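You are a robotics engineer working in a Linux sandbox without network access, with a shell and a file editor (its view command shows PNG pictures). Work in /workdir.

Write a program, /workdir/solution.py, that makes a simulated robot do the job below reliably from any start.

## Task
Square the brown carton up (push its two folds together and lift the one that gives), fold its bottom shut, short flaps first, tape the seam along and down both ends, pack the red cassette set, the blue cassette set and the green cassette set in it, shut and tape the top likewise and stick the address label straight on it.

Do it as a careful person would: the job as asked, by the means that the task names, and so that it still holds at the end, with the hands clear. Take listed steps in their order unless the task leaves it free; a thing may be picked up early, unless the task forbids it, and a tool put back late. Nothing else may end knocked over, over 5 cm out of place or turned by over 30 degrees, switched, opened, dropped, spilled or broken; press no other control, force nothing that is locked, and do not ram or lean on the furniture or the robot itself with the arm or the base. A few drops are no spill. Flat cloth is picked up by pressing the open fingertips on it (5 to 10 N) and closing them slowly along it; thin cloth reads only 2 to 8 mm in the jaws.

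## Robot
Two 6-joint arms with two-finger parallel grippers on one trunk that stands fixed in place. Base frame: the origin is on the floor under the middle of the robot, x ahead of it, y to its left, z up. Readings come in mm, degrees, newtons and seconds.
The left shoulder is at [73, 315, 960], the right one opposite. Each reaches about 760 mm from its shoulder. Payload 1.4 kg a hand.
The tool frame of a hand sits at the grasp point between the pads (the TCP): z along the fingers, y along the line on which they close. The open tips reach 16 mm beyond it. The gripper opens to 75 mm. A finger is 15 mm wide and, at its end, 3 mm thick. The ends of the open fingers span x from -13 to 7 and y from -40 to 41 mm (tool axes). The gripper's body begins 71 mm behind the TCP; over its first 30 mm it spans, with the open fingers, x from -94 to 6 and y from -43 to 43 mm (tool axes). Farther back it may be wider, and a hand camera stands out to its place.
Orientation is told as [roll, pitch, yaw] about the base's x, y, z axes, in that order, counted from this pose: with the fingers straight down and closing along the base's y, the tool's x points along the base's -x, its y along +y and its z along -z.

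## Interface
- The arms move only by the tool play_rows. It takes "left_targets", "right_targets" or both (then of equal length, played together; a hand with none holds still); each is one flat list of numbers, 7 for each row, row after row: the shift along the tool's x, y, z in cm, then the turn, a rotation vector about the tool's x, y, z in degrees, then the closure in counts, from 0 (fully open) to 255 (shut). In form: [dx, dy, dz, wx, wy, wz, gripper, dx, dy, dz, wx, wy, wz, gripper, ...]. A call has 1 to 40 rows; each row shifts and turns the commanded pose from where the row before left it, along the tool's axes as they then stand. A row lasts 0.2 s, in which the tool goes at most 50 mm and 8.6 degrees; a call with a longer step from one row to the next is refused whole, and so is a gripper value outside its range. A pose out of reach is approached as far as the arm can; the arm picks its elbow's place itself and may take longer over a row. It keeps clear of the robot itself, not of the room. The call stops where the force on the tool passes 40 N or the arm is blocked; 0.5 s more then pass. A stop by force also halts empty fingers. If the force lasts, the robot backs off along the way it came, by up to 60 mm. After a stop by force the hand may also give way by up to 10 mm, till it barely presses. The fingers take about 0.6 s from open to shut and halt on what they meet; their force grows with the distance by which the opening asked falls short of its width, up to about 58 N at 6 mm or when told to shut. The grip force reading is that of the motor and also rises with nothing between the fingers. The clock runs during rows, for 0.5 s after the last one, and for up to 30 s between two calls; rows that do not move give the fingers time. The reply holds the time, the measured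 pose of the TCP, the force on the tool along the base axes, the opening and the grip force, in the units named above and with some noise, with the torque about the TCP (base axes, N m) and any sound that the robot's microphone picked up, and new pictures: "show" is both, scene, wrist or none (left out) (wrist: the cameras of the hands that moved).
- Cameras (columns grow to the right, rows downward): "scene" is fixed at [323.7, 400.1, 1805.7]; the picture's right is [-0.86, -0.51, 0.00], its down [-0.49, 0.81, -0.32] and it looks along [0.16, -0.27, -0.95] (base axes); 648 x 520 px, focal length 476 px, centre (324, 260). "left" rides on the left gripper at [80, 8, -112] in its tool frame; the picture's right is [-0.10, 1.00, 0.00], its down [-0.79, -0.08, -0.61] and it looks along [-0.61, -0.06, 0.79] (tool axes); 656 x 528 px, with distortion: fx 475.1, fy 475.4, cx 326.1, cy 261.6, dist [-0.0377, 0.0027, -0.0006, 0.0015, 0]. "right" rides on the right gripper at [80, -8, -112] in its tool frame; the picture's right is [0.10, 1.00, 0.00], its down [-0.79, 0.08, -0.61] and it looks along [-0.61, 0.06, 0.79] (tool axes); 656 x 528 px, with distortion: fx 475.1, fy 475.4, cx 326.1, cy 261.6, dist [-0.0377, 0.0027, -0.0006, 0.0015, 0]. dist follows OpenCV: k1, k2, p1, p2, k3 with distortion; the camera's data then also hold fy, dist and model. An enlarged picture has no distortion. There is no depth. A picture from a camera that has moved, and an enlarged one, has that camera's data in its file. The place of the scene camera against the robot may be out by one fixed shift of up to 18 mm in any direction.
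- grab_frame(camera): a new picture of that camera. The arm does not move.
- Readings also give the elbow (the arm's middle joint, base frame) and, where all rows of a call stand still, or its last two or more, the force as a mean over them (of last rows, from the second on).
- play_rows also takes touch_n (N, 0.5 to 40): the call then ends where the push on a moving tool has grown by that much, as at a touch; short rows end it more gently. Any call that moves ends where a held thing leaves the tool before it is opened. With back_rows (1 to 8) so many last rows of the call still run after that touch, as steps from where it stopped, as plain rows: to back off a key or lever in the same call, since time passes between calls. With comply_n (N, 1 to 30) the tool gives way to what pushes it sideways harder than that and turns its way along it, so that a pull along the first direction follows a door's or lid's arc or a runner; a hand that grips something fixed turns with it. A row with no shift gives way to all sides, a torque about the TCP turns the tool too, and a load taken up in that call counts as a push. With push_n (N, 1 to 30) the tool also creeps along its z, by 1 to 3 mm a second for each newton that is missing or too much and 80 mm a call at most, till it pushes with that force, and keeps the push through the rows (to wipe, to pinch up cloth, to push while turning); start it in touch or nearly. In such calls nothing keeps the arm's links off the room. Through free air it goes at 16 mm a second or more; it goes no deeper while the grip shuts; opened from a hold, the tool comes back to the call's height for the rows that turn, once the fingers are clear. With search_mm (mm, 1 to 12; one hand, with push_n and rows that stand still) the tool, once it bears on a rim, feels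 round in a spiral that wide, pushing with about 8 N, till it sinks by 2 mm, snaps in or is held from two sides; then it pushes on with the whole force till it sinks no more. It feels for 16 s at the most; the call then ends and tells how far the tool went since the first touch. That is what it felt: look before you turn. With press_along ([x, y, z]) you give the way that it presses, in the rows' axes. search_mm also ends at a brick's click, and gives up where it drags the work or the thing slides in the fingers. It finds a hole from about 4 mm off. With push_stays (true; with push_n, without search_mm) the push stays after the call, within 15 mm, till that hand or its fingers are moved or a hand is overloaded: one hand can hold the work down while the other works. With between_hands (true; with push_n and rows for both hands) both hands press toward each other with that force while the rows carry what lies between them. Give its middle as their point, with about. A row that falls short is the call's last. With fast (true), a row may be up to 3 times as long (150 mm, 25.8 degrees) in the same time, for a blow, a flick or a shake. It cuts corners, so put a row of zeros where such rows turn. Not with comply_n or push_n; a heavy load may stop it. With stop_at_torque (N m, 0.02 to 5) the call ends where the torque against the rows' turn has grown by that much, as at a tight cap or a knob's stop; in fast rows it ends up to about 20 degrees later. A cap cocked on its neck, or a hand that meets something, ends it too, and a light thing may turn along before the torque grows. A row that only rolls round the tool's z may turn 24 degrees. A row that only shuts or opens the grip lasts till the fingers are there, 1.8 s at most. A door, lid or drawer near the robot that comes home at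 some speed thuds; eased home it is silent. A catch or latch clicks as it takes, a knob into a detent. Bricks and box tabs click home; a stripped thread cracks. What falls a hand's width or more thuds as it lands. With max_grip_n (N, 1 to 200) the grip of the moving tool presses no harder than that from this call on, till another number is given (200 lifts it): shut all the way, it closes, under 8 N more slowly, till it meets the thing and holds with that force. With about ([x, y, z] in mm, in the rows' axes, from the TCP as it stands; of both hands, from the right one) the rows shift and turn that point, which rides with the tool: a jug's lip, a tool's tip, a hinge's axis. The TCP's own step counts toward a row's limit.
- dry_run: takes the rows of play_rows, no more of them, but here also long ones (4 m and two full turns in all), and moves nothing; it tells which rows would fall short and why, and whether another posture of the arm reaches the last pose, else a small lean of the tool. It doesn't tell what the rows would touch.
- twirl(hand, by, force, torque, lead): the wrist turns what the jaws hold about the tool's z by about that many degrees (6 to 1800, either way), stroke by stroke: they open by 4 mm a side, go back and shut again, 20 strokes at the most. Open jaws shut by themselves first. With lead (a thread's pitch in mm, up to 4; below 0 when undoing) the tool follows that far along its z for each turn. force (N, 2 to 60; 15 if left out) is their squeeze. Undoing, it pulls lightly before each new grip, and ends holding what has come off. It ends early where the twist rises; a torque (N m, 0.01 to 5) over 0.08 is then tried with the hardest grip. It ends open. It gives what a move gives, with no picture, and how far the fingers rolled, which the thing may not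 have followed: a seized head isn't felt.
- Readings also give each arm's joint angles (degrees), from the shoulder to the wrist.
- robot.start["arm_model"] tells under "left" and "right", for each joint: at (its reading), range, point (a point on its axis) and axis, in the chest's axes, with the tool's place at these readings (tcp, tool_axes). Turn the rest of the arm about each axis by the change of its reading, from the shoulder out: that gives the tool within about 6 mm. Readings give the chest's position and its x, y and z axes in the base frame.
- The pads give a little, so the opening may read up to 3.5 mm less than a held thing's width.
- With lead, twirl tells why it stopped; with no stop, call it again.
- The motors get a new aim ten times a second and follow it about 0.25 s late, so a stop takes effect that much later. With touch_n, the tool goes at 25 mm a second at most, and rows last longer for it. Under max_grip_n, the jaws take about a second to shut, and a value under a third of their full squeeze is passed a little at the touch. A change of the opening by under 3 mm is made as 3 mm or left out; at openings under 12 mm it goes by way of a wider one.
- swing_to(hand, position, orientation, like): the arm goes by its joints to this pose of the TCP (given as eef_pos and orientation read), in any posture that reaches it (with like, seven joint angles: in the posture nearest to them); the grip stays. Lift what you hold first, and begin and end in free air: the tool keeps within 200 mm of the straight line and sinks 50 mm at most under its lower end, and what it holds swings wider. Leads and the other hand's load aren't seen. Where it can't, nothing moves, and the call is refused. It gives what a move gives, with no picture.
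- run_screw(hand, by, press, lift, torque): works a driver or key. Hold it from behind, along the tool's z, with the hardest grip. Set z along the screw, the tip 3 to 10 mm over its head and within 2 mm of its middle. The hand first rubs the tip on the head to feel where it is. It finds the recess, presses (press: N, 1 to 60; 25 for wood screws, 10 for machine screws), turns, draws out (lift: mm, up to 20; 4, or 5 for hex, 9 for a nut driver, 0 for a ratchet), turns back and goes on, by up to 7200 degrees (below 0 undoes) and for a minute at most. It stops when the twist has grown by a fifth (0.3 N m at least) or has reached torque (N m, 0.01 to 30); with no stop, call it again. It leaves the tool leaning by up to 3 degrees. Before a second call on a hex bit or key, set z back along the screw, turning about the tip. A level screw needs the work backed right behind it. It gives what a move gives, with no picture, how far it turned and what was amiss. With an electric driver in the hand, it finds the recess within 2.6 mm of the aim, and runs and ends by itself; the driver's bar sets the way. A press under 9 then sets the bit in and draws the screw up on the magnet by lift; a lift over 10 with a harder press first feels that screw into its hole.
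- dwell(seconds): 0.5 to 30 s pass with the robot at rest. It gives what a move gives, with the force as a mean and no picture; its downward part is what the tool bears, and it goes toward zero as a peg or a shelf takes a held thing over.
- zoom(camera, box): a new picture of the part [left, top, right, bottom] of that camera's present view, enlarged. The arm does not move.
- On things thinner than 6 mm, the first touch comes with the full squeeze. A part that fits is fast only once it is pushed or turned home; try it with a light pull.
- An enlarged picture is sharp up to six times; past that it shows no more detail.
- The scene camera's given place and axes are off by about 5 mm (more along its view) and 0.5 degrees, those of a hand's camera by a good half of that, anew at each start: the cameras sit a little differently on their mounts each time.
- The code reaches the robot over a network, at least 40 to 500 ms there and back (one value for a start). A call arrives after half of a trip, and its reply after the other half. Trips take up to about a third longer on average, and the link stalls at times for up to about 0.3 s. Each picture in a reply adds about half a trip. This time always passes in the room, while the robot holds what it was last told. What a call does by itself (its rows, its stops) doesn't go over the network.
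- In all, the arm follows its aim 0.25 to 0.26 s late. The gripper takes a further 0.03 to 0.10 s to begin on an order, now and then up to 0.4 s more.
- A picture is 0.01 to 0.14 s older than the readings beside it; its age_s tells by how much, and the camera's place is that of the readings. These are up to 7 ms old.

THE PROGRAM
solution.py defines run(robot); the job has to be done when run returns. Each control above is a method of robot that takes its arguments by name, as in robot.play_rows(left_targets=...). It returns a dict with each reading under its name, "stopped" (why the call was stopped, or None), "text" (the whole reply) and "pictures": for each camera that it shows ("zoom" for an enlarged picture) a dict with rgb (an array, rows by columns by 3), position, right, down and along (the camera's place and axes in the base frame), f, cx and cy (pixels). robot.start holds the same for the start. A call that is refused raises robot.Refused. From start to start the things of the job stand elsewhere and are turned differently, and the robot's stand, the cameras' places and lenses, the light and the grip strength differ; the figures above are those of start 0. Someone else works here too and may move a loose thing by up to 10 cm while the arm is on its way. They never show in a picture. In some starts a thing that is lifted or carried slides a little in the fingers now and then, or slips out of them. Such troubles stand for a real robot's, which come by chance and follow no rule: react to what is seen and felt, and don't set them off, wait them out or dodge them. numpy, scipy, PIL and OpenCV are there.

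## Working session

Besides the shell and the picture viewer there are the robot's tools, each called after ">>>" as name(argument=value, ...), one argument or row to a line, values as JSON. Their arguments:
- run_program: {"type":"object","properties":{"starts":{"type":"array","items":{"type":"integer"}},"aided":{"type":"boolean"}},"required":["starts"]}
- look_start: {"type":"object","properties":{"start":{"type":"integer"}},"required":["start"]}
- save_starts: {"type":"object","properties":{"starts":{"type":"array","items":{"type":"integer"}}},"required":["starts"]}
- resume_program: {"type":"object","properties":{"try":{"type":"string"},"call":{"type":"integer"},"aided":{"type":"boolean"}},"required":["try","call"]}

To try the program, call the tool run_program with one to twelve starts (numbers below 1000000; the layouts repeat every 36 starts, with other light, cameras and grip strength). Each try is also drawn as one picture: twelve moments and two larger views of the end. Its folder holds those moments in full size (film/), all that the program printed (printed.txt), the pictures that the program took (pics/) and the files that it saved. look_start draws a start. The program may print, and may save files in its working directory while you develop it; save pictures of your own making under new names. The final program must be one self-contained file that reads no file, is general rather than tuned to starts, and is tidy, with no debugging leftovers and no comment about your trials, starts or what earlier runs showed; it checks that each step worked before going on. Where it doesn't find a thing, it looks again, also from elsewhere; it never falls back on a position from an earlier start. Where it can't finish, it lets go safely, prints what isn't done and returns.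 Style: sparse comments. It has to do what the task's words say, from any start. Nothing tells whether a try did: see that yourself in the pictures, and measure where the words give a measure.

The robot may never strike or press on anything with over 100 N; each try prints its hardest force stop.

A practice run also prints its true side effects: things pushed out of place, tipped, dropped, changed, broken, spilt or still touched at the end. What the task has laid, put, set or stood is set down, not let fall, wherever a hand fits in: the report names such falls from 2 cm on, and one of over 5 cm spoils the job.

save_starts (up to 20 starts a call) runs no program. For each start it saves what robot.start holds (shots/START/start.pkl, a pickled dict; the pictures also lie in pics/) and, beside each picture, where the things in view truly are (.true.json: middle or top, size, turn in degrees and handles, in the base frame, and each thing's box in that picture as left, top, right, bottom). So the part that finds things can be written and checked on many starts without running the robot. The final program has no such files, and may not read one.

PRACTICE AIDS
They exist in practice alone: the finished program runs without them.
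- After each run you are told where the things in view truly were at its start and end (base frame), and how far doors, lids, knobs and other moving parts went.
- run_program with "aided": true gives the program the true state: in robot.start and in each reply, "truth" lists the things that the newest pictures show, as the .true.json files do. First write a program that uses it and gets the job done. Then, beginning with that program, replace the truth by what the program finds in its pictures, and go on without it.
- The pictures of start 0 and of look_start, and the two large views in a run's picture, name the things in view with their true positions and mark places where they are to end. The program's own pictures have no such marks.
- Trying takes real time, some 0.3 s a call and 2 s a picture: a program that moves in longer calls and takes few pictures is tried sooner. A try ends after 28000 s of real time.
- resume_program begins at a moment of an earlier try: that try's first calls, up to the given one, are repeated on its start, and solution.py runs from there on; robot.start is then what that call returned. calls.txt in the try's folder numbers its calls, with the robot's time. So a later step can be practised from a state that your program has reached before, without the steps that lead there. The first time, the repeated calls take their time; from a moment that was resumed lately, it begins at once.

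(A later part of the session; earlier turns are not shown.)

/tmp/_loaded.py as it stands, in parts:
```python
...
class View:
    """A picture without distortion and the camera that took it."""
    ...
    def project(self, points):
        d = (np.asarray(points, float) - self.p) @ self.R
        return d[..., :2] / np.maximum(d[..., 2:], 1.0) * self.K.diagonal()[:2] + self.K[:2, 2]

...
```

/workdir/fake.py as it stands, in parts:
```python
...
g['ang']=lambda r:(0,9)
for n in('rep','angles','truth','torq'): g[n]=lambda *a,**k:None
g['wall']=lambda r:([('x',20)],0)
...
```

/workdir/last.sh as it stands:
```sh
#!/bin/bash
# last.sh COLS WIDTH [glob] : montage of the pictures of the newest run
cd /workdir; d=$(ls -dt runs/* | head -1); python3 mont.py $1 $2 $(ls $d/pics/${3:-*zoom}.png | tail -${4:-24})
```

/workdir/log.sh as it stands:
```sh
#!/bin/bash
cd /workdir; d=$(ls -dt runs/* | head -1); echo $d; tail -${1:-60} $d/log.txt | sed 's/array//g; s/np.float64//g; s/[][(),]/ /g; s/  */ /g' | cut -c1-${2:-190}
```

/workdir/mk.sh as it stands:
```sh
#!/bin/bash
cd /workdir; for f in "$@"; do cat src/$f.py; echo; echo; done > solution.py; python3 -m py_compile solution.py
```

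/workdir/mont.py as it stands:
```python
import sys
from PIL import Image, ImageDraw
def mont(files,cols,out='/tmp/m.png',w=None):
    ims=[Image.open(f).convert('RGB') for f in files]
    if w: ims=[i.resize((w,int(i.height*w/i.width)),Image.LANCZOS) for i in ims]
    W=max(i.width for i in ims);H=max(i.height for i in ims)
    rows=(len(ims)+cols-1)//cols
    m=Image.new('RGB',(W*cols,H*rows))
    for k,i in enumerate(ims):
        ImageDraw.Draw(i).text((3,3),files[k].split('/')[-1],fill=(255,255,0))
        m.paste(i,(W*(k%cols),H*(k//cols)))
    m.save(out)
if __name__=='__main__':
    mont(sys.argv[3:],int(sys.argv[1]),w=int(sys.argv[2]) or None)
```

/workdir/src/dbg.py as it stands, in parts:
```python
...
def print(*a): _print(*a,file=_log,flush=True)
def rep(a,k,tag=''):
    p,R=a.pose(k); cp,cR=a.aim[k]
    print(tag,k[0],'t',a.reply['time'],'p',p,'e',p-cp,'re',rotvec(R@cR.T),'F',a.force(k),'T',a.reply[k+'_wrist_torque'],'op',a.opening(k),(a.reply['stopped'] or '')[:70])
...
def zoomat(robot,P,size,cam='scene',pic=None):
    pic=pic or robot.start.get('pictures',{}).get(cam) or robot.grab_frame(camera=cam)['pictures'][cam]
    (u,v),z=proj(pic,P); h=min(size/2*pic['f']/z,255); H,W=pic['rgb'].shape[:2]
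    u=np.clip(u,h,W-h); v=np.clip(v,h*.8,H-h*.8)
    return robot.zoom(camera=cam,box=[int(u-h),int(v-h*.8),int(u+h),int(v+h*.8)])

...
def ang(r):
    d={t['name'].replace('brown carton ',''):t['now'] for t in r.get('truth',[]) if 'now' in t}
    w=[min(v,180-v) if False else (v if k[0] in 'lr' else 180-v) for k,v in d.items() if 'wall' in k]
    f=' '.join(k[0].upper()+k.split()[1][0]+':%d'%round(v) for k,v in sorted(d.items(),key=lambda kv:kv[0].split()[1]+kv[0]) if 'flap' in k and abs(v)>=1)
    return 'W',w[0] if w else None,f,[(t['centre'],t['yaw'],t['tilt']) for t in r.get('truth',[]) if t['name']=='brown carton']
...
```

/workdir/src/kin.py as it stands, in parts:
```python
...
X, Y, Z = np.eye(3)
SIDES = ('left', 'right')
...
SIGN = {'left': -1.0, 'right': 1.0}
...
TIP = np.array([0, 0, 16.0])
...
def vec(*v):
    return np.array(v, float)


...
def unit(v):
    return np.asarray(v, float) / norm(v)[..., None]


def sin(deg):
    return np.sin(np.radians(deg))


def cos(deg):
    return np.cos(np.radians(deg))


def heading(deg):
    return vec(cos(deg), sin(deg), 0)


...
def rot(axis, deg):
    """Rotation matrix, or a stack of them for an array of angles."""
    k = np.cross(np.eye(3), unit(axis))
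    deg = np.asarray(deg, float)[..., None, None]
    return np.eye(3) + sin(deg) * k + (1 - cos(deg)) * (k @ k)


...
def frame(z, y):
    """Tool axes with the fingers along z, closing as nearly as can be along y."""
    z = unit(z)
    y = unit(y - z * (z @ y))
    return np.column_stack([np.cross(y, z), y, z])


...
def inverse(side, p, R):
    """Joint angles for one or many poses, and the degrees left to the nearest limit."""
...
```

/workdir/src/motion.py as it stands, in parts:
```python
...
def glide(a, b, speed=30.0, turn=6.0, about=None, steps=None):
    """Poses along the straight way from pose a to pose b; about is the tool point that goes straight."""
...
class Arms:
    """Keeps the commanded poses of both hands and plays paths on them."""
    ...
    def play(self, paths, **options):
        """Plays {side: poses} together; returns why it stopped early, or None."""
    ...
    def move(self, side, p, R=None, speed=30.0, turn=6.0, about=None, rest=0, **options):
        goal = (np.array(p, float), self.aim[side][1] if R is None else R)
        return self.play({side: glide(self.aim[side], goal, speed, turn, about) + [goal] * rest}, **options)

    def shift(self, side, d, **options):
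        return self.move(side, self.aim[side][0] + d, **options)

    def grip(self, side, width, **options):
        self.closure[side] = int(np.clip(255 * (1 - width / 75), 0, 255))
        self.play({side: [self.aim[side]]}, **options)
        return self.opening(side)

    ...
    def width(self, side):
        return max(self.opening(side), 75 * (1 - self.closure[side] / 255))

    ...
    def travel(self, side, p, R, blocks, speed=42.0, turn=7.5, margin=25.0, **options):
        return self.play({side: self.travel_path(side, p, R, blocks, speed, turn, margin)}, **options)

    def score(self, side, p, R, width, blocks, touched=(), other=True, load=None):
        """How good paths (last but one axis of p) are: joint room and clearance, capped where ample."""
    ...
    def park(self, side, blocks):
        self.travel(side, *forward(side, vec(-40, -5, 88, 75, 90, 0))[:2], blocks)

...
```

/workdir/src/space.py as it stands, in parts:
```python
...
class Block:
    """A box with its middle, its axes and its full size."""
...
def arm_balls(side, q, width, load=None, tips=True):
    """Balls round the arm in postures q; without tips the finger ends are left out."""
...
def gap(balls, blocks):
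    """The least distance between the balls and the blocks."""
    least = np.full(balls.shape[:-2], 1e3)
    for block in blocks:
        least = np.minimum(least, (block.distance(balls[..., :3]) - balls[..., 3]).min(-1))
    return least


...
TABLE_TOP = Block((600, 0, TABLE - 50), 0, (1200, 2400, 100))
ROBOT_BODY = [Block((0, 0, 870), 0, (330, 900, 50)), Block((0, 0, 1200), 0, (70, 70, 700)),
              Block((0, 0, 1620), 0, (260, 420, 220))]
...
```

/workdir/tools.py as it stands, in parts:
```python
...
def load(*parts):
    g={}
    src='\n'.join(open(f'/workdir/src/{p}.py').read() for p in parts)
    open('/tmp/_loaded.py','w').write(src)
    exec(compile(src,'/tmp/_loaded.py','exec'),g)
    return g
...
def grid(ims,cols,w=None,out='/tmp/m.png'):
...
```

```bash
cd /workdir
cat tab.py; cat tools.py; ls shots/0 shots/0/pics; python3 -c "
import json;d=json.load(open('shots/0/pics/000_scene.true.json'));print(type(d));print(json.dumps(d)[:1500])"
```

```text
import json,pickle
for s in range(36):
    d=json.load(open(f'shots/{s}/pics/000_scene.true.json'))['things']
    st=pickle.load(open(f'shots/{s}/start.pkl','rb'))
    o=[]
    for t in d:
        n=t['name']
        if n in('brown carton','label feeder'): o.append(f"{n.split()[-1][:4]} {[int(v) for v in t['centre']]} {int(t['yaw'])}"+(f" {t['size']}" if n=='brown carton' else ''))
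        elif n=='cassette set': o.append(f"c{[int(v) for v in t['centre'][:2]]}{int(t['yaw'])}")
        elif 'carton' not in n and n!='address label': o.append(f"{n} {t.get('centre')} {t.get('yaw')} {t.get('size')}")
    print(s,' '.join(o))
import sys,json,pickle,glob,os
import numpy as np, cv2
from PIL import Image
def load(*parts):
    g={}
    src='\n'.join(open(f'/workdir/src/{p}.py').read() for p in parts)
    open('/tmp/_loaded.py','w').write(src)
    exec(compile(src,'/tmp/_loaded.py','exec'),g)
    return g
def pic(path):
    d=json.load(open(path[:-4]+'.json')); d['rgb']=np.array(Image.open(path).convert('RGB')); return d
def draw(img,view,segs,col=(0,255,0)):
    for a,b in segs:
        u=view.project([a,b])
        if np.abs(u).max()<5000: cv2.line(img,tuple((u[0]*16).astype(int)),tuple((u[1]*16).astype(int)),col,1,cv2.LINE_AA,4)
def grid(ims,cols,w=None,out='/tmp/m.png'):
    if w: ims=[cv2.resize(i,(w,int(i.shape[0]*w/i.shape[1])),interpolation=cv2.INTER_AREA) for i in ims]
    W=max(i.shape[1] for i in ims);H=max(i.shape[0] for i in ims)
    m=np.zeros((H*((len(ims)+cols-1)//cols),W*cols,3),np.uint8)
    for k,i in enumerate(ims):
        if i.ndim==2: i=np.dstack([i]*3)
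        m[H*(k//cols):H*(k//cols)+i.shape[0],W*(k%cols):W*(k%cols)+i.shape[1]]=i
    Image.fromarray(m).save(out)
shots/0:
pics
start.pkl

shots/0/pics:
000_left.json
000_left.png
000_left.true.json
000_right.json
000_right.png
000_right.true.json
000_scene.json
000_scene.png
000_scene.true.json
<class 'dict'>
{"time_s": 0.0, "things": [{"name": "brown carton", "centre": [515.0, 100.0, 742.0], "size": [200.0, 96.0, 4.0], "yaw": -90.0, "tilt": 0, "foot_top_z": [740.0, 743.0]}, {"name": "cassette set", "centre": [440.0, 303.0, 776.0], "size": [112.0, 37.0, 72.0], "yaw": 75.0, "tilt": 0, "foot_top_z": [740.0, 812.0], "box": [278, 322, 328, 374]}, {"name": "brown carton inside", "top": [473.0, 100.0, 813.0], "size": [188.0, 128.0], "yaw": -90.0}, {"name": "cassette set", "centre": [551.0, 343.0, 776.0], "size": [112.0, 37.0, 72.0], "yaw": -7.0, "tilt": 0, "foot_top_z": [740.0, 812.0], "box": [223, 312, 277, 362]}, {"name": "cassette set", "centre": [500.0, 453.0, 776.0], "size": [112.0, 37.0, 72.0], "yaw": -170.0, "tilt": 0, "foot_top_z": [740.0, 812.0], "box": [210, 375, 271, 414]}, {"name": "address label", "centre": [455.0, -280.0, 815.0], "size": [76.0, 114.0, 0.0], "yaw": -90.0, "tilt": 0, "foot_top_z": [814.0, 816.0], "box": [398, 113, 454, 155]}, {"name": "brown carton back bottom flap", "centre": [431.0, -40.0, 751.0], "handles": [[404.0, -72.0, 751.0]], "moves": "turns", "axis": [0.0, -1.0, 0.0], "pivot": [467.0, -40.0, 751.0], "now": 0.0, "shut_open": [90.0, 0.0], "box": [350, 191, 415, 269]}, {"name": "brown carton right bottom flap", "centre": [435.0, -70.0, 744.0], "handles": [[408.0, -48.0, 743.0]], "moves": "turns", "axis": [0.0, 1.0, -0.03], "pivot": [471.0, -70.0, 744.0], "now": -0.0, "shut_open": [90.0, 0.0]}, {"name": "brown carton front bottom flap", "centre":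 [431.
```

```bash
cd /workdir; cat > lay.py <<'E'
import json,glob,numpy as np,cv2,pickle
from PIL import Image
def layout(s):
    T={}
    for f in glob.glob(f'shots/{s}/pics/*.true.json'):
        for t in json.load(open(f))['things']:
            if 'centre' in t and 'size' in t: T[(t['name'],tuple(t['centre']))]=t
    return list(T.values())
if __name__=='__main__':
  S=0.24; ims=[]
  for s in range(36):
    im=np.full((200,320,3),255,np.uint8)
    px=lambda p:(int(160-p[1]*S),int(200-(p[0]-130)*S))
    def rect(c,yaw,sz,col,th=1):
        u=np.array([np.cos(np.radians(yaw)),np.sin(np.radians(yaw))]); v=np.array([-u[1],u[0]])
        cv2.polylines(im,[np.array([px(np.array(c[:2])+u*a*sz[0]/2+v*b*sz[1]/2) for a,b in((1,1),(1,-1),(-1,-1),(-1,1))])],True,col,th,cv2.LINE_AA)
    for x in (200,400,600,800): cv2.line(im,px((x,700)),px((x,-700)),(225,225,225))
    for y in (-300,0,300): cv2.line(im,px((100,y)),px((1000,y)),(225,225,225))
    for t in layout(s):
        n=t['name']
        if n=='brown carton':
            u=np.array([np.cos(np.radians(t['yaw'])),np.sin(np.radians(t['yaw']))]); c=np.array(t['centre'][:2])
            rect(c+u*70,t['yaw'],(340,240),(160,90,0),2); cv2.circle(im,px(c-u*100),4,(160,90,0),-1)
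        elif 'carton' in n: pass
        else: rect(t['centre'],t['yaw'],t['size'],{'cassette set':(0,0,255),'red tape gun':(255,0,0),'label feeder':(0,140,0),'address label':(0,200,0)}.get(n,(90,90,90)))
    cv2.putText(im,str(s),(3,14),0,0.5,(0,0,0)); cv2.rectangle(im,(0,0),(319,199),(0,0,0))
    ims.append(im)
  Image.fromarray(np.vstack([np.hstack(ims[i:i+6]) for i in range(0,36,6)])).save('/tmp/m.png')
E
python3 lay.py
```

```text
(no output)
```

View /tmp/m.png

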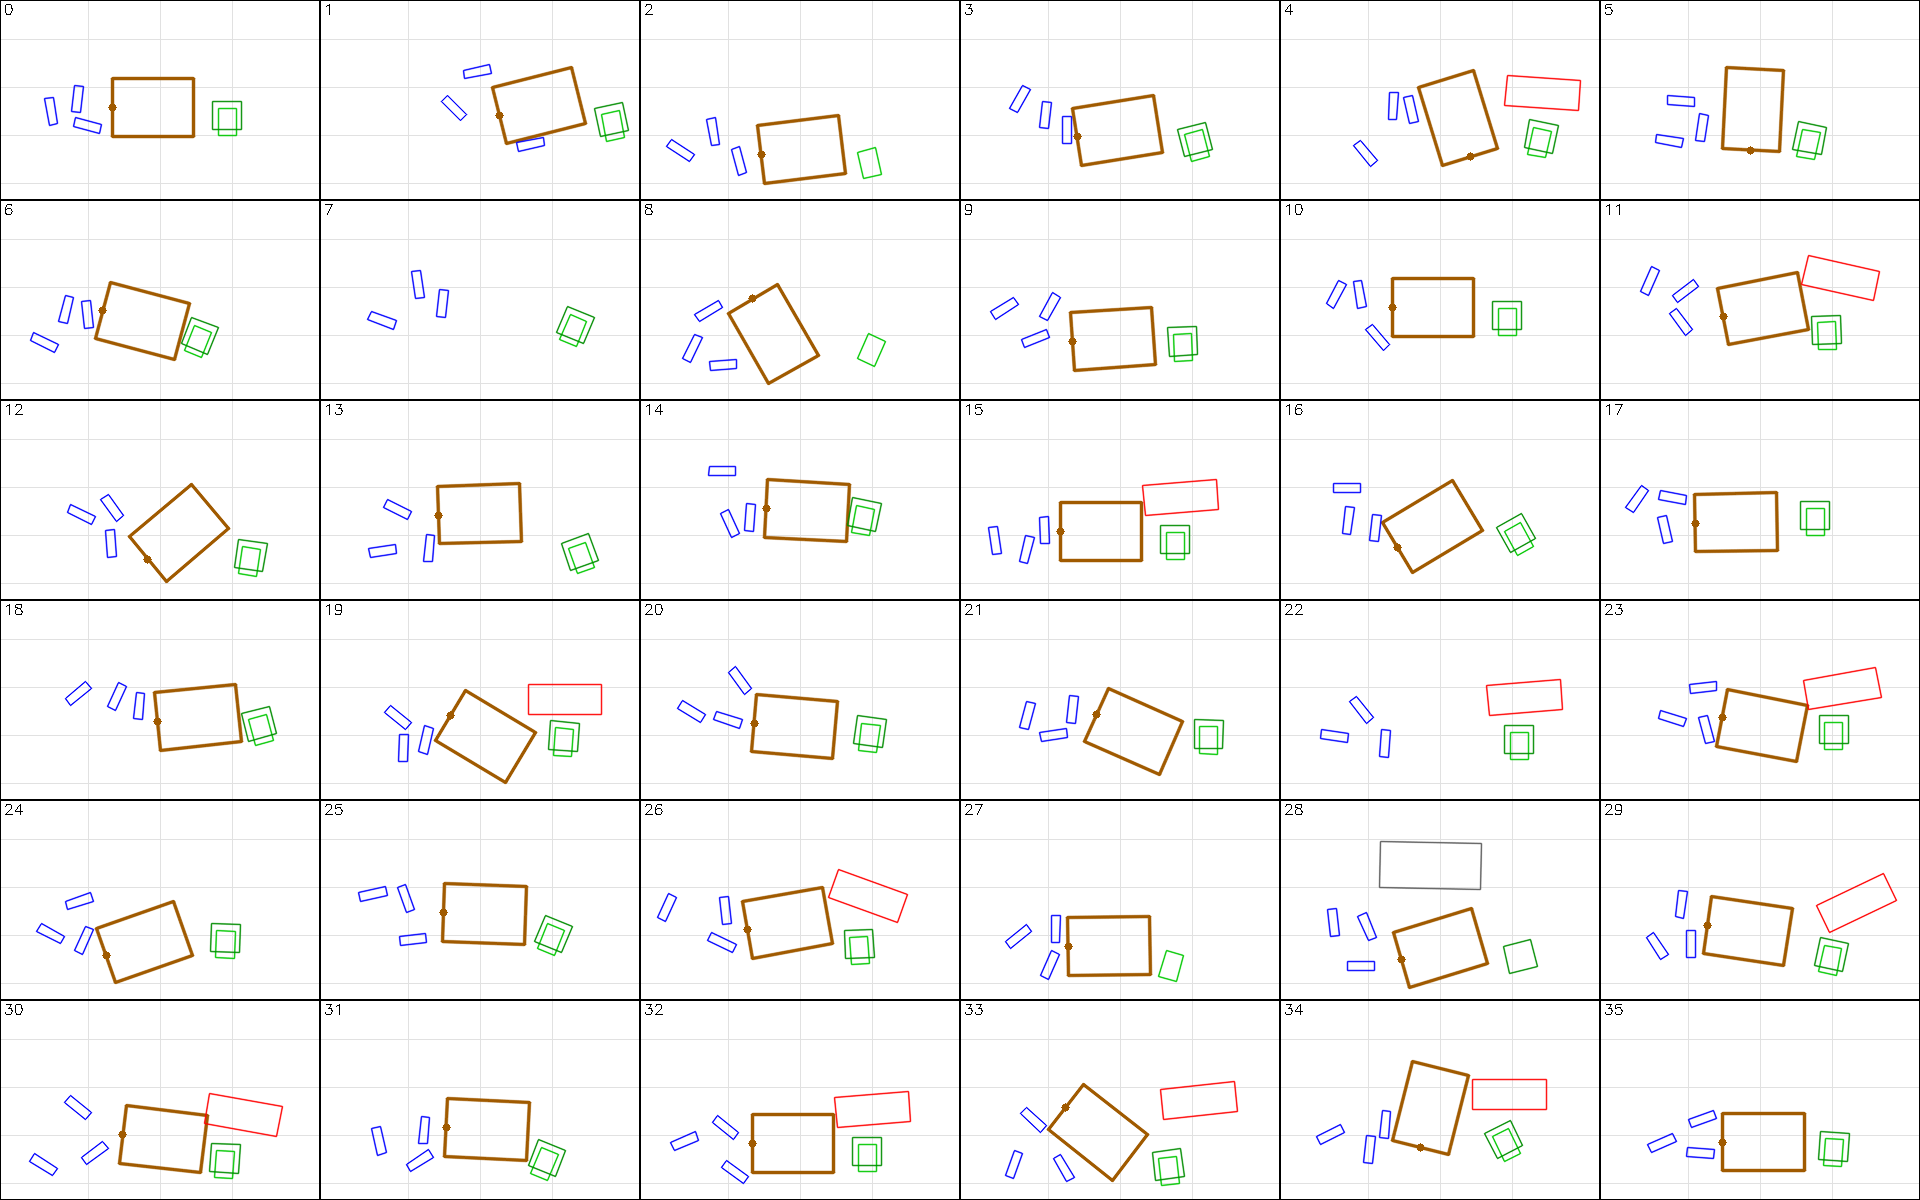

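```bash
cd /workdir; cat > src/x3.py <<'E'
OB=[Block((334,405,776),-81,(112,37,72)),Block((346,212,776),174,(112,37,72)),Block((508,344,776),-116,(112,37,72)),Block((325,-416,777),-71,(120,140,76)),Block((538,-452,769),-99,(307,125,58)),Block((754,-14,873),-98,(420,193,265)),Block((489,1,746),-88,(340,240,14))]
def camat(a,s,T,B,dirs,ds=(200,240,280),rolls=range(-180,180,30)):
    cands=[]
    for az,el in dirs:
        d=heading(az)*cos(el)-Z*sin(el)
        for dist in ds:
            for r in rolls:
                ax=vec(-0.61,0.06*SIGN[s],0.79); ax=unit(ax+vec(-0.79,0,-0.61)*0.18)
                R=frame(d,rot(d,r)@np.cross(d,vec(.1,.2,1)))@frame(ax,Y).T
                cands.append((T-d*dist-R@vec(80,-8*SIGN[s],-112),R,az,el,dist,r))
    sc=a.score(s,np.array([c[0] for c in cands])[:,None],np.array([c[1] for c in cands])[:,None],a.width(s),B)
    i=int(np.argmax(np.minimum(sc,12)-np.arange(len(sc))*1e-3)); print('cam',cands[i][2:],sc[i])
    a.travel(s,*cands[i][:2],B,show='wrist'); return a.reply['pictures'][s]
def run(robot):
    a=Arms(robot); B=OB+[TABLE_TOP]
    g=vec(538,-452,769); u=heading(-99); v=np.cross(Z,u)
    out=[]
    pic=camat(a,'right',g,B,[(0,90),(0,80)],ds=(300,270,240)); out.append(pic); print([t for t in a.reply['truth'] if 'gun' in t['name'] or 'tape' in t['name']])
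    N=g+u*120-v*30
    pic=camat(a,'right',N,B,[(0,90),(0,80)],ds=(220,250)); out.append(pic); out.append(zoomat(robot,N+Z*20,130,'right',pic)['pictures']['zoom'])
    pic=camat(a,'right',N,B,[(20,40),(40,45),(0,45)],ds=(220,260,300)); out.append(pic); out.append(zoomat(robot,N,150,'right',pic)['pictures']['zoom'])
    pic=camat(a,'right',vec(754,-14,873),B,[(0,30),(20,30)],ds=(400,350,450)); out.append(pic)
    pickle.dump(out,open('gun.pkl','wb'))
E
./mk.sh kin space motion dbg x3; echo
```

```text
(no output)
```

>>> run_program(
  starts=[13],
  aided=true,
)

```text
start 13: the program ran to its end; ended at 25 s after 6 calls; force stops 0; side effects: none; picture: runs/031_start13/film.png
truly, at the start (base frame, mm): brown carton middle [487.0, 71.0, 742.0], turned -88.0 degrees; cassette set middle [334.0, 405.0, 776.0], turned -81.0 degrees; brown carton inside top [444.0, 70.0, 813.0], turned -88.0 degrees; cassette set middle [346.0, 212.0, 776.0], turned 174.0 degrees; cassette set middle [508.0, 344.0, 776.0], turned -116.0 degrees; address label middle [305.0, -424.0, 815.0], turned -71.0 degrees; brown carton back bottom flap middle [408.0, -72.0, 751.0], turned to 0.0 degrees (shut 90.0, open 0.0); brown carton front bottom flap middle [403.0, 68.0, 742.0], turned to 0.0 degrees (shut 90.0, open 0.0); brown carton left bottom flap middle [406.0, 98.0, 748.0], turned to 0.0 degrees (shut 90.0, open 0.0); brown carton back wall middle [492.0, -68.0, 751.0], turned to 178.0 degrees (shut 90.0, open 0.0); brown carton left wall middle [485.0, 102.0, 748.0], turned to 2.0 degrees (shut 90.0, open 0.0); brown carton back top flap middle [576.0, -65.0, 751.0], turned to 0.0 degrees (shut 90.0, open 0.0); brown carton front top flap middle [570.0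, 75.0, 742.0], turned to 0.0 degrees (shut 90.0, open 0.0); brown carton left top flap middle [565.0, 105.0, 748.0], turned to 0.0 degrees (shut 90.0, open 0.0); label feeder middle [330.0, -416.0, 777.0], turned -71.0 degrees
truly, at the end (base frame, mm): brown carton middle [487.0, 71.0, 742.0], turned -88.0 degrees; cassette set middle [334.0, 405.0, 776.0], turned -81.0 degrees; brown carton inside top [444.0, 70.0, 813.0], turned -88.0 degrees; cassette set middle [346.0, 212.0, 776.0], turned 174.0 degrees; cassette set middle [508.0, 344.0, 776.0], turned -116.0 degrees; brown carton back wall middle [492.0, -68.0, 751.0], turned to 178.0 degrees (shut 90.0, open 0.0); brown carton back top flap middle [576.0, -65.0, 751.0], turned to 0.0 degrees (shut 90.0, open 0.0); brown carton left wall middle [485.0, 102.0, 748.0], turned to 2.0 degrees (shut 90.0, open 0.0); brown carton front top flap middle [570.0, 75.0, 742.0], turned to 0.0 degrees (shut 90.0, open 0.0); brown carton left top flap middle [565.0, 105.0, 748.0], turned to 0.0 degrees (shut 90.0, open 0.0); brown carton back bottom flap middle [408.0, -72.0, 751.0], turned to 0.0 degrees (shut 90.0, open 0.0); brown carton front bottom flap middle [403.0, 68.0, 742.0], turned to 0.0 degrees (shut 90.0, open 0.0); brown carton left bottom flap middle [406.0, 98.0, 748.0], turned to 0.0 degrees (shut 90.0, open 0.0); leaflet middle [754.0, -14.0, 873.0], turned -98.0 degrees
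truly, parts that move: brown carton back bottom flap turns from 90 (shut) to 0 (open) degrees: 0 at the start, 0 to 0 on the way, 0 at the end; brown carton front bottom flap turns from 90 (shut) to 0 (open) degrees: 0 at the start, 0 to 0 on the way, 0 at the end; brown carton left bottom flap turns from 90 (shut) to 0 (open) degrees: 0 at the start, 0 to 0 on the way, 0 at the end; brown carton back wall turns from 90 (shut) to 0 (open) degrees: 178 at the start, 178 to 178 on the way, 178 at the end; brown carton left wall turns from 90 (shut) to 0 (open) degrees: 2 at the start, 2 to 2 on the way, 2 at the end; brown carton back top flap turns from 90 (shut) to 0 (open) degrees: 0 at the start, 0 to 0 on the way, 0 at the end; brown carton front top flap turns from 90 (shut) to 0 (open) degrees: 0 at the start, 0 to 0 on the way, 0 at the end; brown carton left top flap turns from 90 (shut) to 0 (open) degrees: 0 at the start, 0 to 0 on the way, 0 at the end
```

```bash
cd /workdir; ./log.sh 24 700; ./last.sh 3 640 '*'
```

```text
runs/031_start13
cam 0 90 300 150 15.0
 {'name': 'red tape gun' 'centre': 538.0 -452.0 769.0 'size': 307.0 125.0 58.0 'yaw': -99.0 'tilt': 0 'foot_top_z': 740.0 798.0 'handles': 536.0 -357.0 769.0 } 
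cam 0 80 220 0 15.0
cam 20 40 220 -180 15.0
cam 0 30 400 -120 15.0
```

View /tmp/m.png

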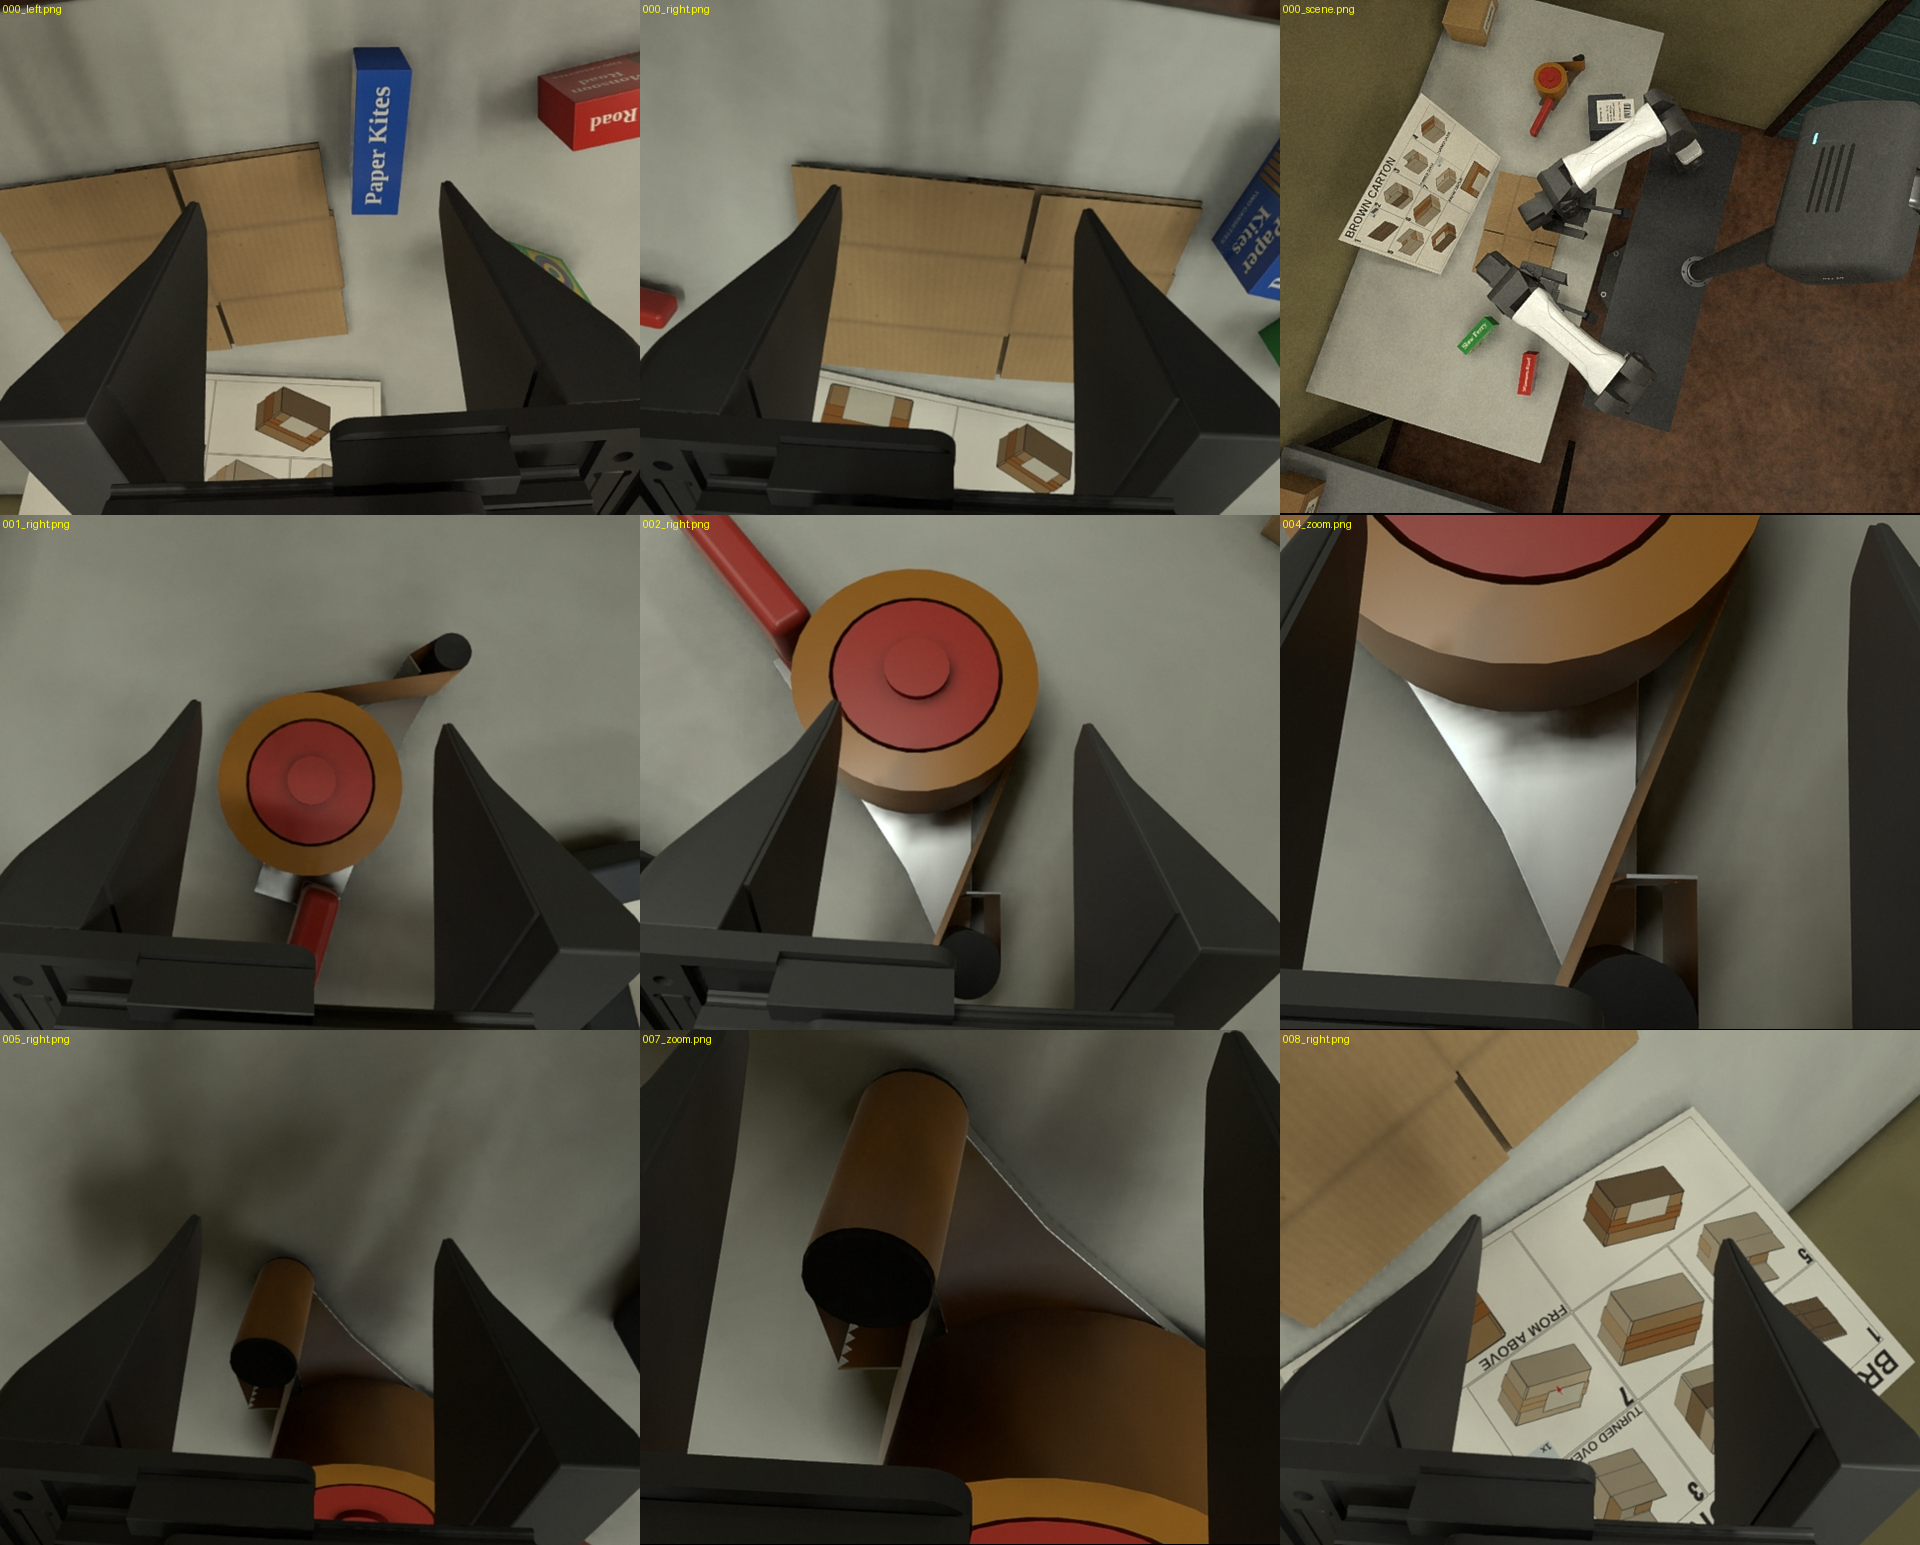

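```bash
cd /workdir; cat > g2.py <<'E'
from tools import *
G=load('kin','cam'); globals().update({k:G[k] for k in('View','heading','Z','vec')})
P=pickle.load(open('runs/031_start13/gun.pkl','rb'))
g=vec(538,-452,0); u=heading(-99); v=np.cross(Z,u); S=3
ims=[]
for k,z in((0,796),(1,796),(1,742)):
    V=View(P[k]); uu,vv=np.meshgrid(np.arange(-165,165,1/S),np.arange(75,-75,-1/S))
    px=V.project(g+uu[...,None]*u+vv[...,None]*v+Z*z).astype(np.float32)
    im=cv2.remap(V.rgb,px[...,0],px[...,1],cv2.INTER_CUBIC); im=(255*(im/255.)**0.65).astype(np.uint8)
    for a in range(-160,161,20):
        cv2.line(im,((a+165)*S,0),((a+165)*S,8),(0,255,0)); cv2.putText(im,str(a),((a+165)*S-12,22),0,.4,(0,255,0))
        for b in range(-60,61,20): cv2.circle(im,((a+165)*S,(75-b)*S),1,(0,255,255),-1)
    for b in range(-60,61,20): cv2.putText(im,str(b),(0,(75-b)*S+4),0,.4,(0,255,0))
    ims.append(im)
grid(ims,1)
E
python3 g2.py
```

```text
(no output)
```

View /tmp/m.png

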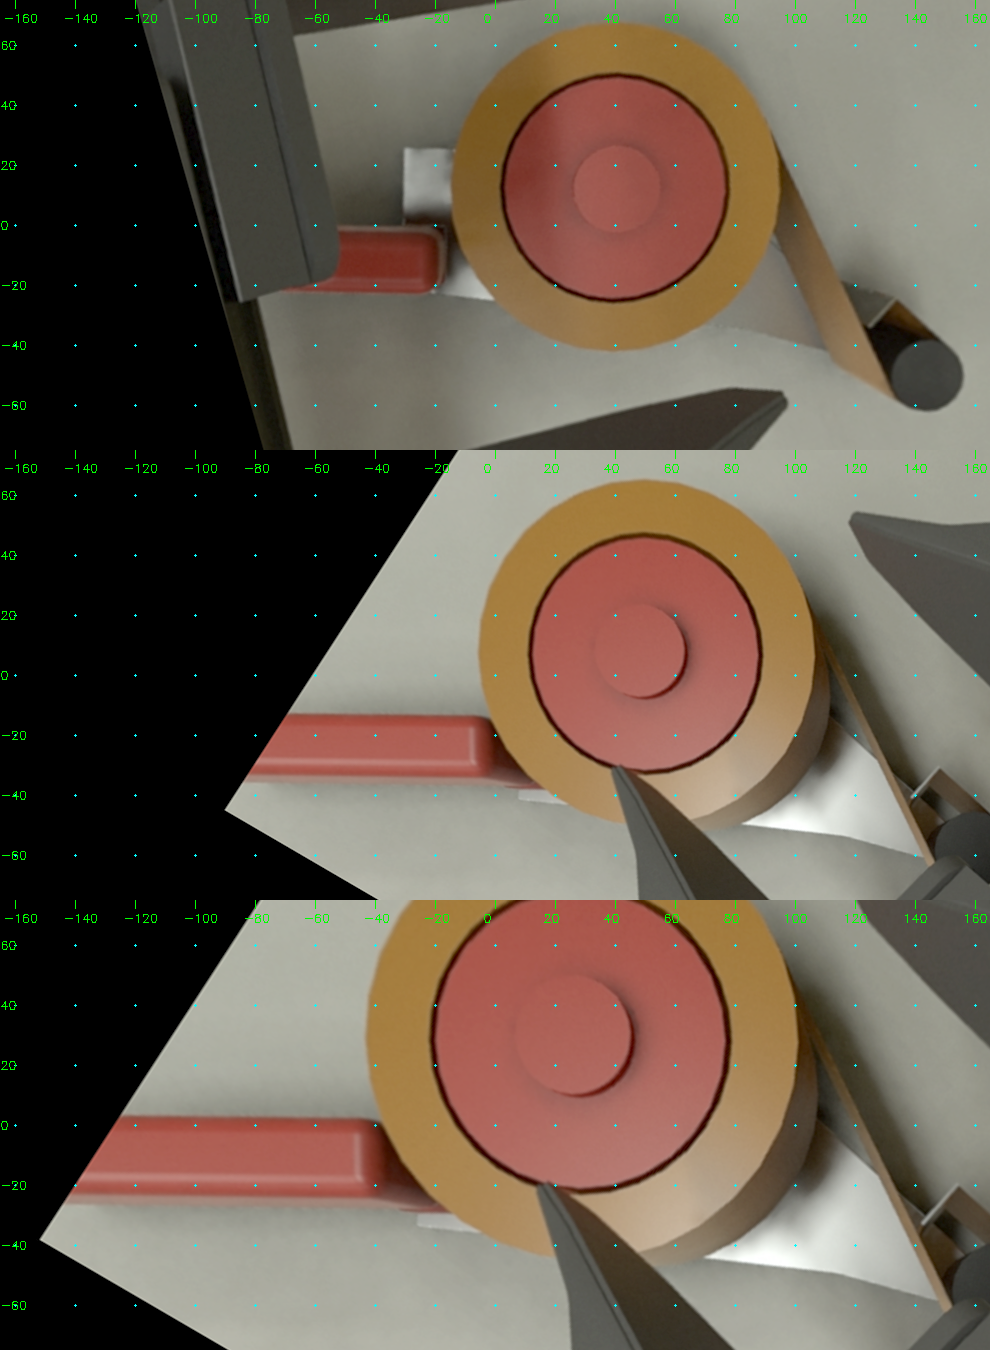

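```bash
cd /workdir
tail -22 runs/030_start13/calls.txt | tr '\n' ';'
```

```text
30 43.1 s zoom;31 44.6 s play_rows;32 46.0 s play_rows;33 47.5 s play_rows;34 48.9 s play_rows;35 50.8 s play_rows;36 52.5 s play_rows;37 54.1 s play_rows;38 55.8 s play_rows;39 57.4 s play_rows;40 59.1 s play_rows;41 60.8 s play_rows;42 62.4 s play_rows;43 64.0 s play_rows;44 65.7 s play_rows;45 67.3 s play_rows;46 69.0 s play_rows;47 70.6 s play_rows;48 72.3 s play_rows;49 74.0 s play_rows;50 75.6 s play_rows;51 75.7 s zoom;
```

```bash
cd /workdir; cat > src/box.py <<'E'
LENGTH, WIDTH, DEPTH, FLAP = 200.0, 140.0, 96.0, 70.0


class Carton:
    """The squared carton: its middle, and axes along its length, across it and out of the end being worked on."""

    def __init__(self, middle, axes):
        self.middle = np.array(middle, float)
        self.axes = rot(Z, axes) if np.isscalar(axes) else axes

    def at(self, *local):
        return self.middle + self.axes @ vec(*local)

    def on_flap(self, flap, angle, radius, along=0.0, off=0.0):
        """A point off the outer face of a flap (axis, sign) of the upper end, folded in by angle."""
        axis, sign = flap
        out, side, up = self.axes[:, axis] * sign, self.axes[:, 1 - axis], self.axes[:, 2]
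        hinge = self.middle + out * (LENGTH, WIDTH)[axis] / 2 + up * DEPTH / 2 + side * along
        return hinge + radius * (up * cos(angle) - out * sin(angle)) + off * (out * cos(angle) + up * sin(angle))

    def flap(self, flap, angle):
        middle = self.on_flap(flap, angle, FLAP / 2)
        axes = frame(self.on_flap(flap, angle, FLAP) - middle, self.axes[:, 1 - flap[0]])
        return Block(middle, axes, (4, (WIDTH, LENGTH)[flap[0]], FLAP))

    def body(self, above=0.0, below=FLAP):
        return Block(self.at(0, 0, (above - below) / 2), self.axes, (LENGTH + 4, WIDTH + 4, DEPTH + above + below))

    def walls(self):
        return [self.moved(-DEPTH * Z).flap(f, 0) for f in ((0, 1), (0, -1), (1, 1), (1, -1))] + \
               [self.moved(-FLAP * Z).flap(f, 0) for f in ((0, 1), (0, -1), (1, 1), (1, -1))]

    def moved(self, d):
        return Carton(self.middle + d, self.axes)
E
cat >> src/dbg.py <<'E'
OB=[Block((334,405,776),-81,(112,37,72)),Block((346,222,776),174,(112,37,72)),Block((508,344,776),-116,(112,37,72)),Block((325,-416,777),-71,(120,140,76)),Block((538,-452,769),-99,(307,125,58)),Block((754,-14,873),-98,(420,193,265))]
def pivots(r):
    for t in r.get('truth',[]):
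        if 'pivot' in t: print('   ',t['name'][13:],'c',t['centre'],'piv',t['pivot'],'ax',t['axis'],t['now'])
def look(a,tag=''):
    r=a.robot.grab_frame(camera='scene'); print(tag,*ang(r)); return r
E
cat > src/x4.py <<'E'
def run(robot):
    a=Arms(robot); B=OB+[TABLE_TOP]
    c=vec(497,87,740); u=heading(-86); v=np.cross(Z,u)
    box=Carton(c+Z*72+u*14,np.column_stack([u,Z,-v]))
    a.shift('left',Z*12-v*8,speed=5); a.shift('left',-v*40+Z*30); a.shift('right',-u*-40+Z*40)
    BB=B+[box.body(FLAP+2,FLAP+2)]
    a.park('right',BB)
    goal=Carton(vec(460,0,740+120),0)
    hi=lambda b:(vec(*b.middle[:2],740+170),b.axes)
    track=[(box.middle,box.axes)]+glide((box.middle,box.axes),hi(box),30)+glide(hi(box),hi(goal),25,6)+glide(hi(goal),(goal.middle+Z*6,goal.axes),12)
    P=np.array([t[0] for t in track]); A=np.array([t[1] for t in track])
    gs=[(vec(s+14,70,85),frame(vec(sin(t),0,-cos(t)),Y*f)) for s in(-20,0,20) for t in range(-20,61,10) for f in(1,-1)]
    ps=np.array([P+A@g[0] for g in gs]); Rs=np.array([A@g[1] for g in gs])
    sc=a.score('left',ps,Rs,40,B); i=int(np.argmax(sc-[abs(g[0][0]-14)*.02+abs(g[1][0,2]) for g in gs])); print(sc.round(),i,gs[i])
    p,R=ps[i],Rs[i]
    a.closure['left']=120
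    a.travel('left',p[0]-R[0][:,2]*85,R[0],BB); a.move('left',p[0],R[0],speed=20); print(a.grip('left',0,max_grip_n=30)); look(a,'pinched')
    a.play({'left':list(zip(p[1:5],R[1:5]))},show='scene'); print(*ang(a.reply)); rep(a,'left')
    a.play({'left':list(zip(p[5:-4],R[5:-4]))},show='scene'); print(*ang(a.reply)); rep(a,'left')
    a.play({'left':list(zip(p[-4:],R[-4:]))},show='scene'); print(*ang(a.reply)); rep(a,'left')
    a.shift('left',-Z*8,speed=4,show='scene'); print(*ang(a.reply)); rep(a,'left'); pivots(a.reply); zoomat(robot,goal.middle,450)
E
./mk.sh kin space motion box dbg x4; python3 - <<'E'
import re
s=open('/workdir/fake.py').read()
if 'calls' not in s:
    s=s.replace("s.n=0\n","s.n=0\n        if len(sys.argv)>2: s.start=s.r=pickle.load(open(sys.argv[2],'rb'))\n")
    s=s.replace("('rep','angles','truth','torq')","('rep','angles','truth','torq','pivots','look')")
    open('/workdir/fake.py','w').write(s)
E
python3 fake.py 13; cat log.txt | cut -c1-400
```

```text
!!REACH call 1 left (np.float64(0.6690043751517294), 2, array([ 274.,  178., 1032.]), array([25.,  4., 89., 87., 90., 25.]))
!!REACH call 2 left (np.float64(-6.260561966522388), 1, array([ 234.,  175., 1062.]), array([30., -2., 88., 94., 90., 29.]))
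[-43. -91. -30. -92. -18. -90. -12. -90. -17. -91. -22. -89. -25. -89. -27. -89. -26. -89. -52. -88. -39. -91. -24. -90. -11. -90. -13. -90. -18. -90. -22. -90. -24. -90. -23. -90. -61. -84. -47.
 -91. -33. -90. -16. -91. -10. -89. -14. -91. -18. -91. -20. -91. -20. -91.] 44 (array([34., 70., 85.]), array([[-0.9,  0. ,  0.3],
       [ 0. ,  1. ,  0. ],
       [-0.3,  0. , -0.9]]))Traceback (most recent call last):
  File "/workdir/fake.py", line 30, in <module>
    g['run'](Fake(sys.argv[1]))
    ~~~~~~~~^^^^^^^^^^^^^^^^^^^
  File "solution.py", line 504, in run
    a.travel('left',p[0]-R[0][:,2]*85,R[0],BB); a.move('left',p[0],R[0],speed=20); print(a.grip('left',0,max_grip_n=30)); look(a,'pinched')
    ~~~~~~~~^^^^^^^^^^^^^^^^^^^^^^^^^^^^^^^^^^
  File "solution.py", line 341, in travel
    return self.play({side: self.travel_path(side, p, R, blocks, speed, turn, margin)}, **options)
                            ~~~~~~~~~~~~~~~~^^^^^^^^^^^^^^^^^^^^^^^^^^^^^^^^^^^^^^^^^
  File "solution.py", line 329, in travel_path
    raise Trouble(f'the {side} arm cannot get to its place')
Trouble: the left arm cannot get to its place
```

```bash
cd /workdir; cat > t1.py <<'E'
from tools import *
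G=load('kin','space','motion','box'); globals().update({k:v for k,v in G.items() if not k.startswith('__')})
np.set_printoptions(precision=0,suppress=True,linewidth=200)
def sc(side,p,R,width,blocks,touched):
    q,room=inverse(side,p,R); b=arm_balls(side,q,width)
    return np.minimum.reduce([room.min(-1),gap(b,blocks).min(-1),gap(b[...,4:,:],ROBOT_BODY).min(-1),gap(arm_balls(side,q,width,tips=False),touched).min(-1)+6])
for name,half,z0,z1,lift in(('R1',100,72,120,160),('R2',70,120,100,175),('R3',70,100,48,170)):
  for x in(380,430,480,530):
    out=[]
    for y in(-70,0,70):
      best=[]
      for side in SIDES:
        s=-SIGN[side]; res=[]
        for beta in(30,40,50,60):
          for f0 in range(40,101,10):
            for flip in(1,-1):
              ph=np.r_[f0,f0,np.linspace(f0,f0-90,7),f0-90]; zz=740+np.r_[z0,lift,[lift]*7,z1]
              R=np.array([frame(-Y*s*sin(beta)+cos(beta)*(X*sin(f)-Z*cos(f)),flip*s*(X*cos(f)+Z*sin(f))) for f in ph])
              p=np.column_stack([zz*0+x,zz*0+y+s*(half+3),zz])-R@TIP
              res.append((sc(side,p,R,50,[TABLE_TOP],[Block((x,y,850),0,(240,half*2,240))]).round(),beta,f0,flip))
        best.append(tuple(int(v) for v in max(res)))
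      out.append(best)
    print(name,x,out)
E
python3 t1.py
```

```text
R1 380 [[(11, 60, 40, 1), (10, 60, 70, -1)], [(13, 60, 50, -1), (13, 60, 50, -1)], [(10, 60, 70, -1), (11, 60, 40, 1)]]
R1 430 [[(11, 60, 50, 1), (11, 60, 70, -1)], [(15, 60, 60, -1), (15, 60, 60, -1)], [(11, 60, 70, -1), (11, 60, 50, 1)]]
R1 480 [[(8, 60, 60, 1), (9, 60, 80, -1)], [(16, 60, 70, -1), (16, 60, 70, -1)], [(9, 60, 80, -1), (8, 60, 60, 1)]]
R1 530 [[(9, 50, 80, -1), (3, 60, 80, -1)], [(13, 60, 80, -1), (13, 60, 80, -1)], [(3, 60, 80, -1), (9, 50, 80, -1)]]
R2 380 [[(21, 60, 50, 1), (12, 60, 60, -1)], [(12, 60, 60, -1), (12, 60, 60, -1)], [(12, 60, 60, -1), (21, 60, 50, 1)]]
R2 430 [[(19, 60, 60, 1), (15, 60, 70, -1)], [(14, 60, 60, -1), (14, 60, 60, -1)], [(15, 60, 70, -1), (19, 60, 60, 1)]]
R2 480 [[(13, 60, 70, 1), (12, 60, 80, -1)], [(15, 60, 70, -1), (15, 60, 70, -1)], [(12, 60, 80, -1), (13, 60, 70, 1)]]
R2 530 [[(9, 60, 80, 1), (8, 60, 80, -1)], [(17, 60, 80, -1), (17, 60, 80, -1)], [(8, 60, 80, -1), (9, 60, 80, 1)]]
R3 380 [[(20, 60, 50, 1), (8, 50, 60, -1)], [(12, 60, 50, 1), (12, 60, 50, 1)], [(8, 50, 60, -1), (20, 60, 50, 1)]]
R3 430 [[(17, 60, 50, 1), (9, 50, 70, -1)], [(12, 60, 60, 1), (12, 60, 60, 1)], [(9, 50, 70, -1), (17, 60, 50, 1)]]
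R3 480 [[(9, 60, 70, 1), (4, 50, 70, -1)], [(12, 50, 70, -1), (12, 50, 70, -1)], [(4, 50, 70, -1), (9, 60, 70, 1)]]
R3 530 [[(6, 60, 80, 1), (6, 50, 80, -1)], [(11, 50, 80, -1), (11, 50, 80, -1)], [(6, 50, 80, -1), (6, 60, 80, 1)]]
```

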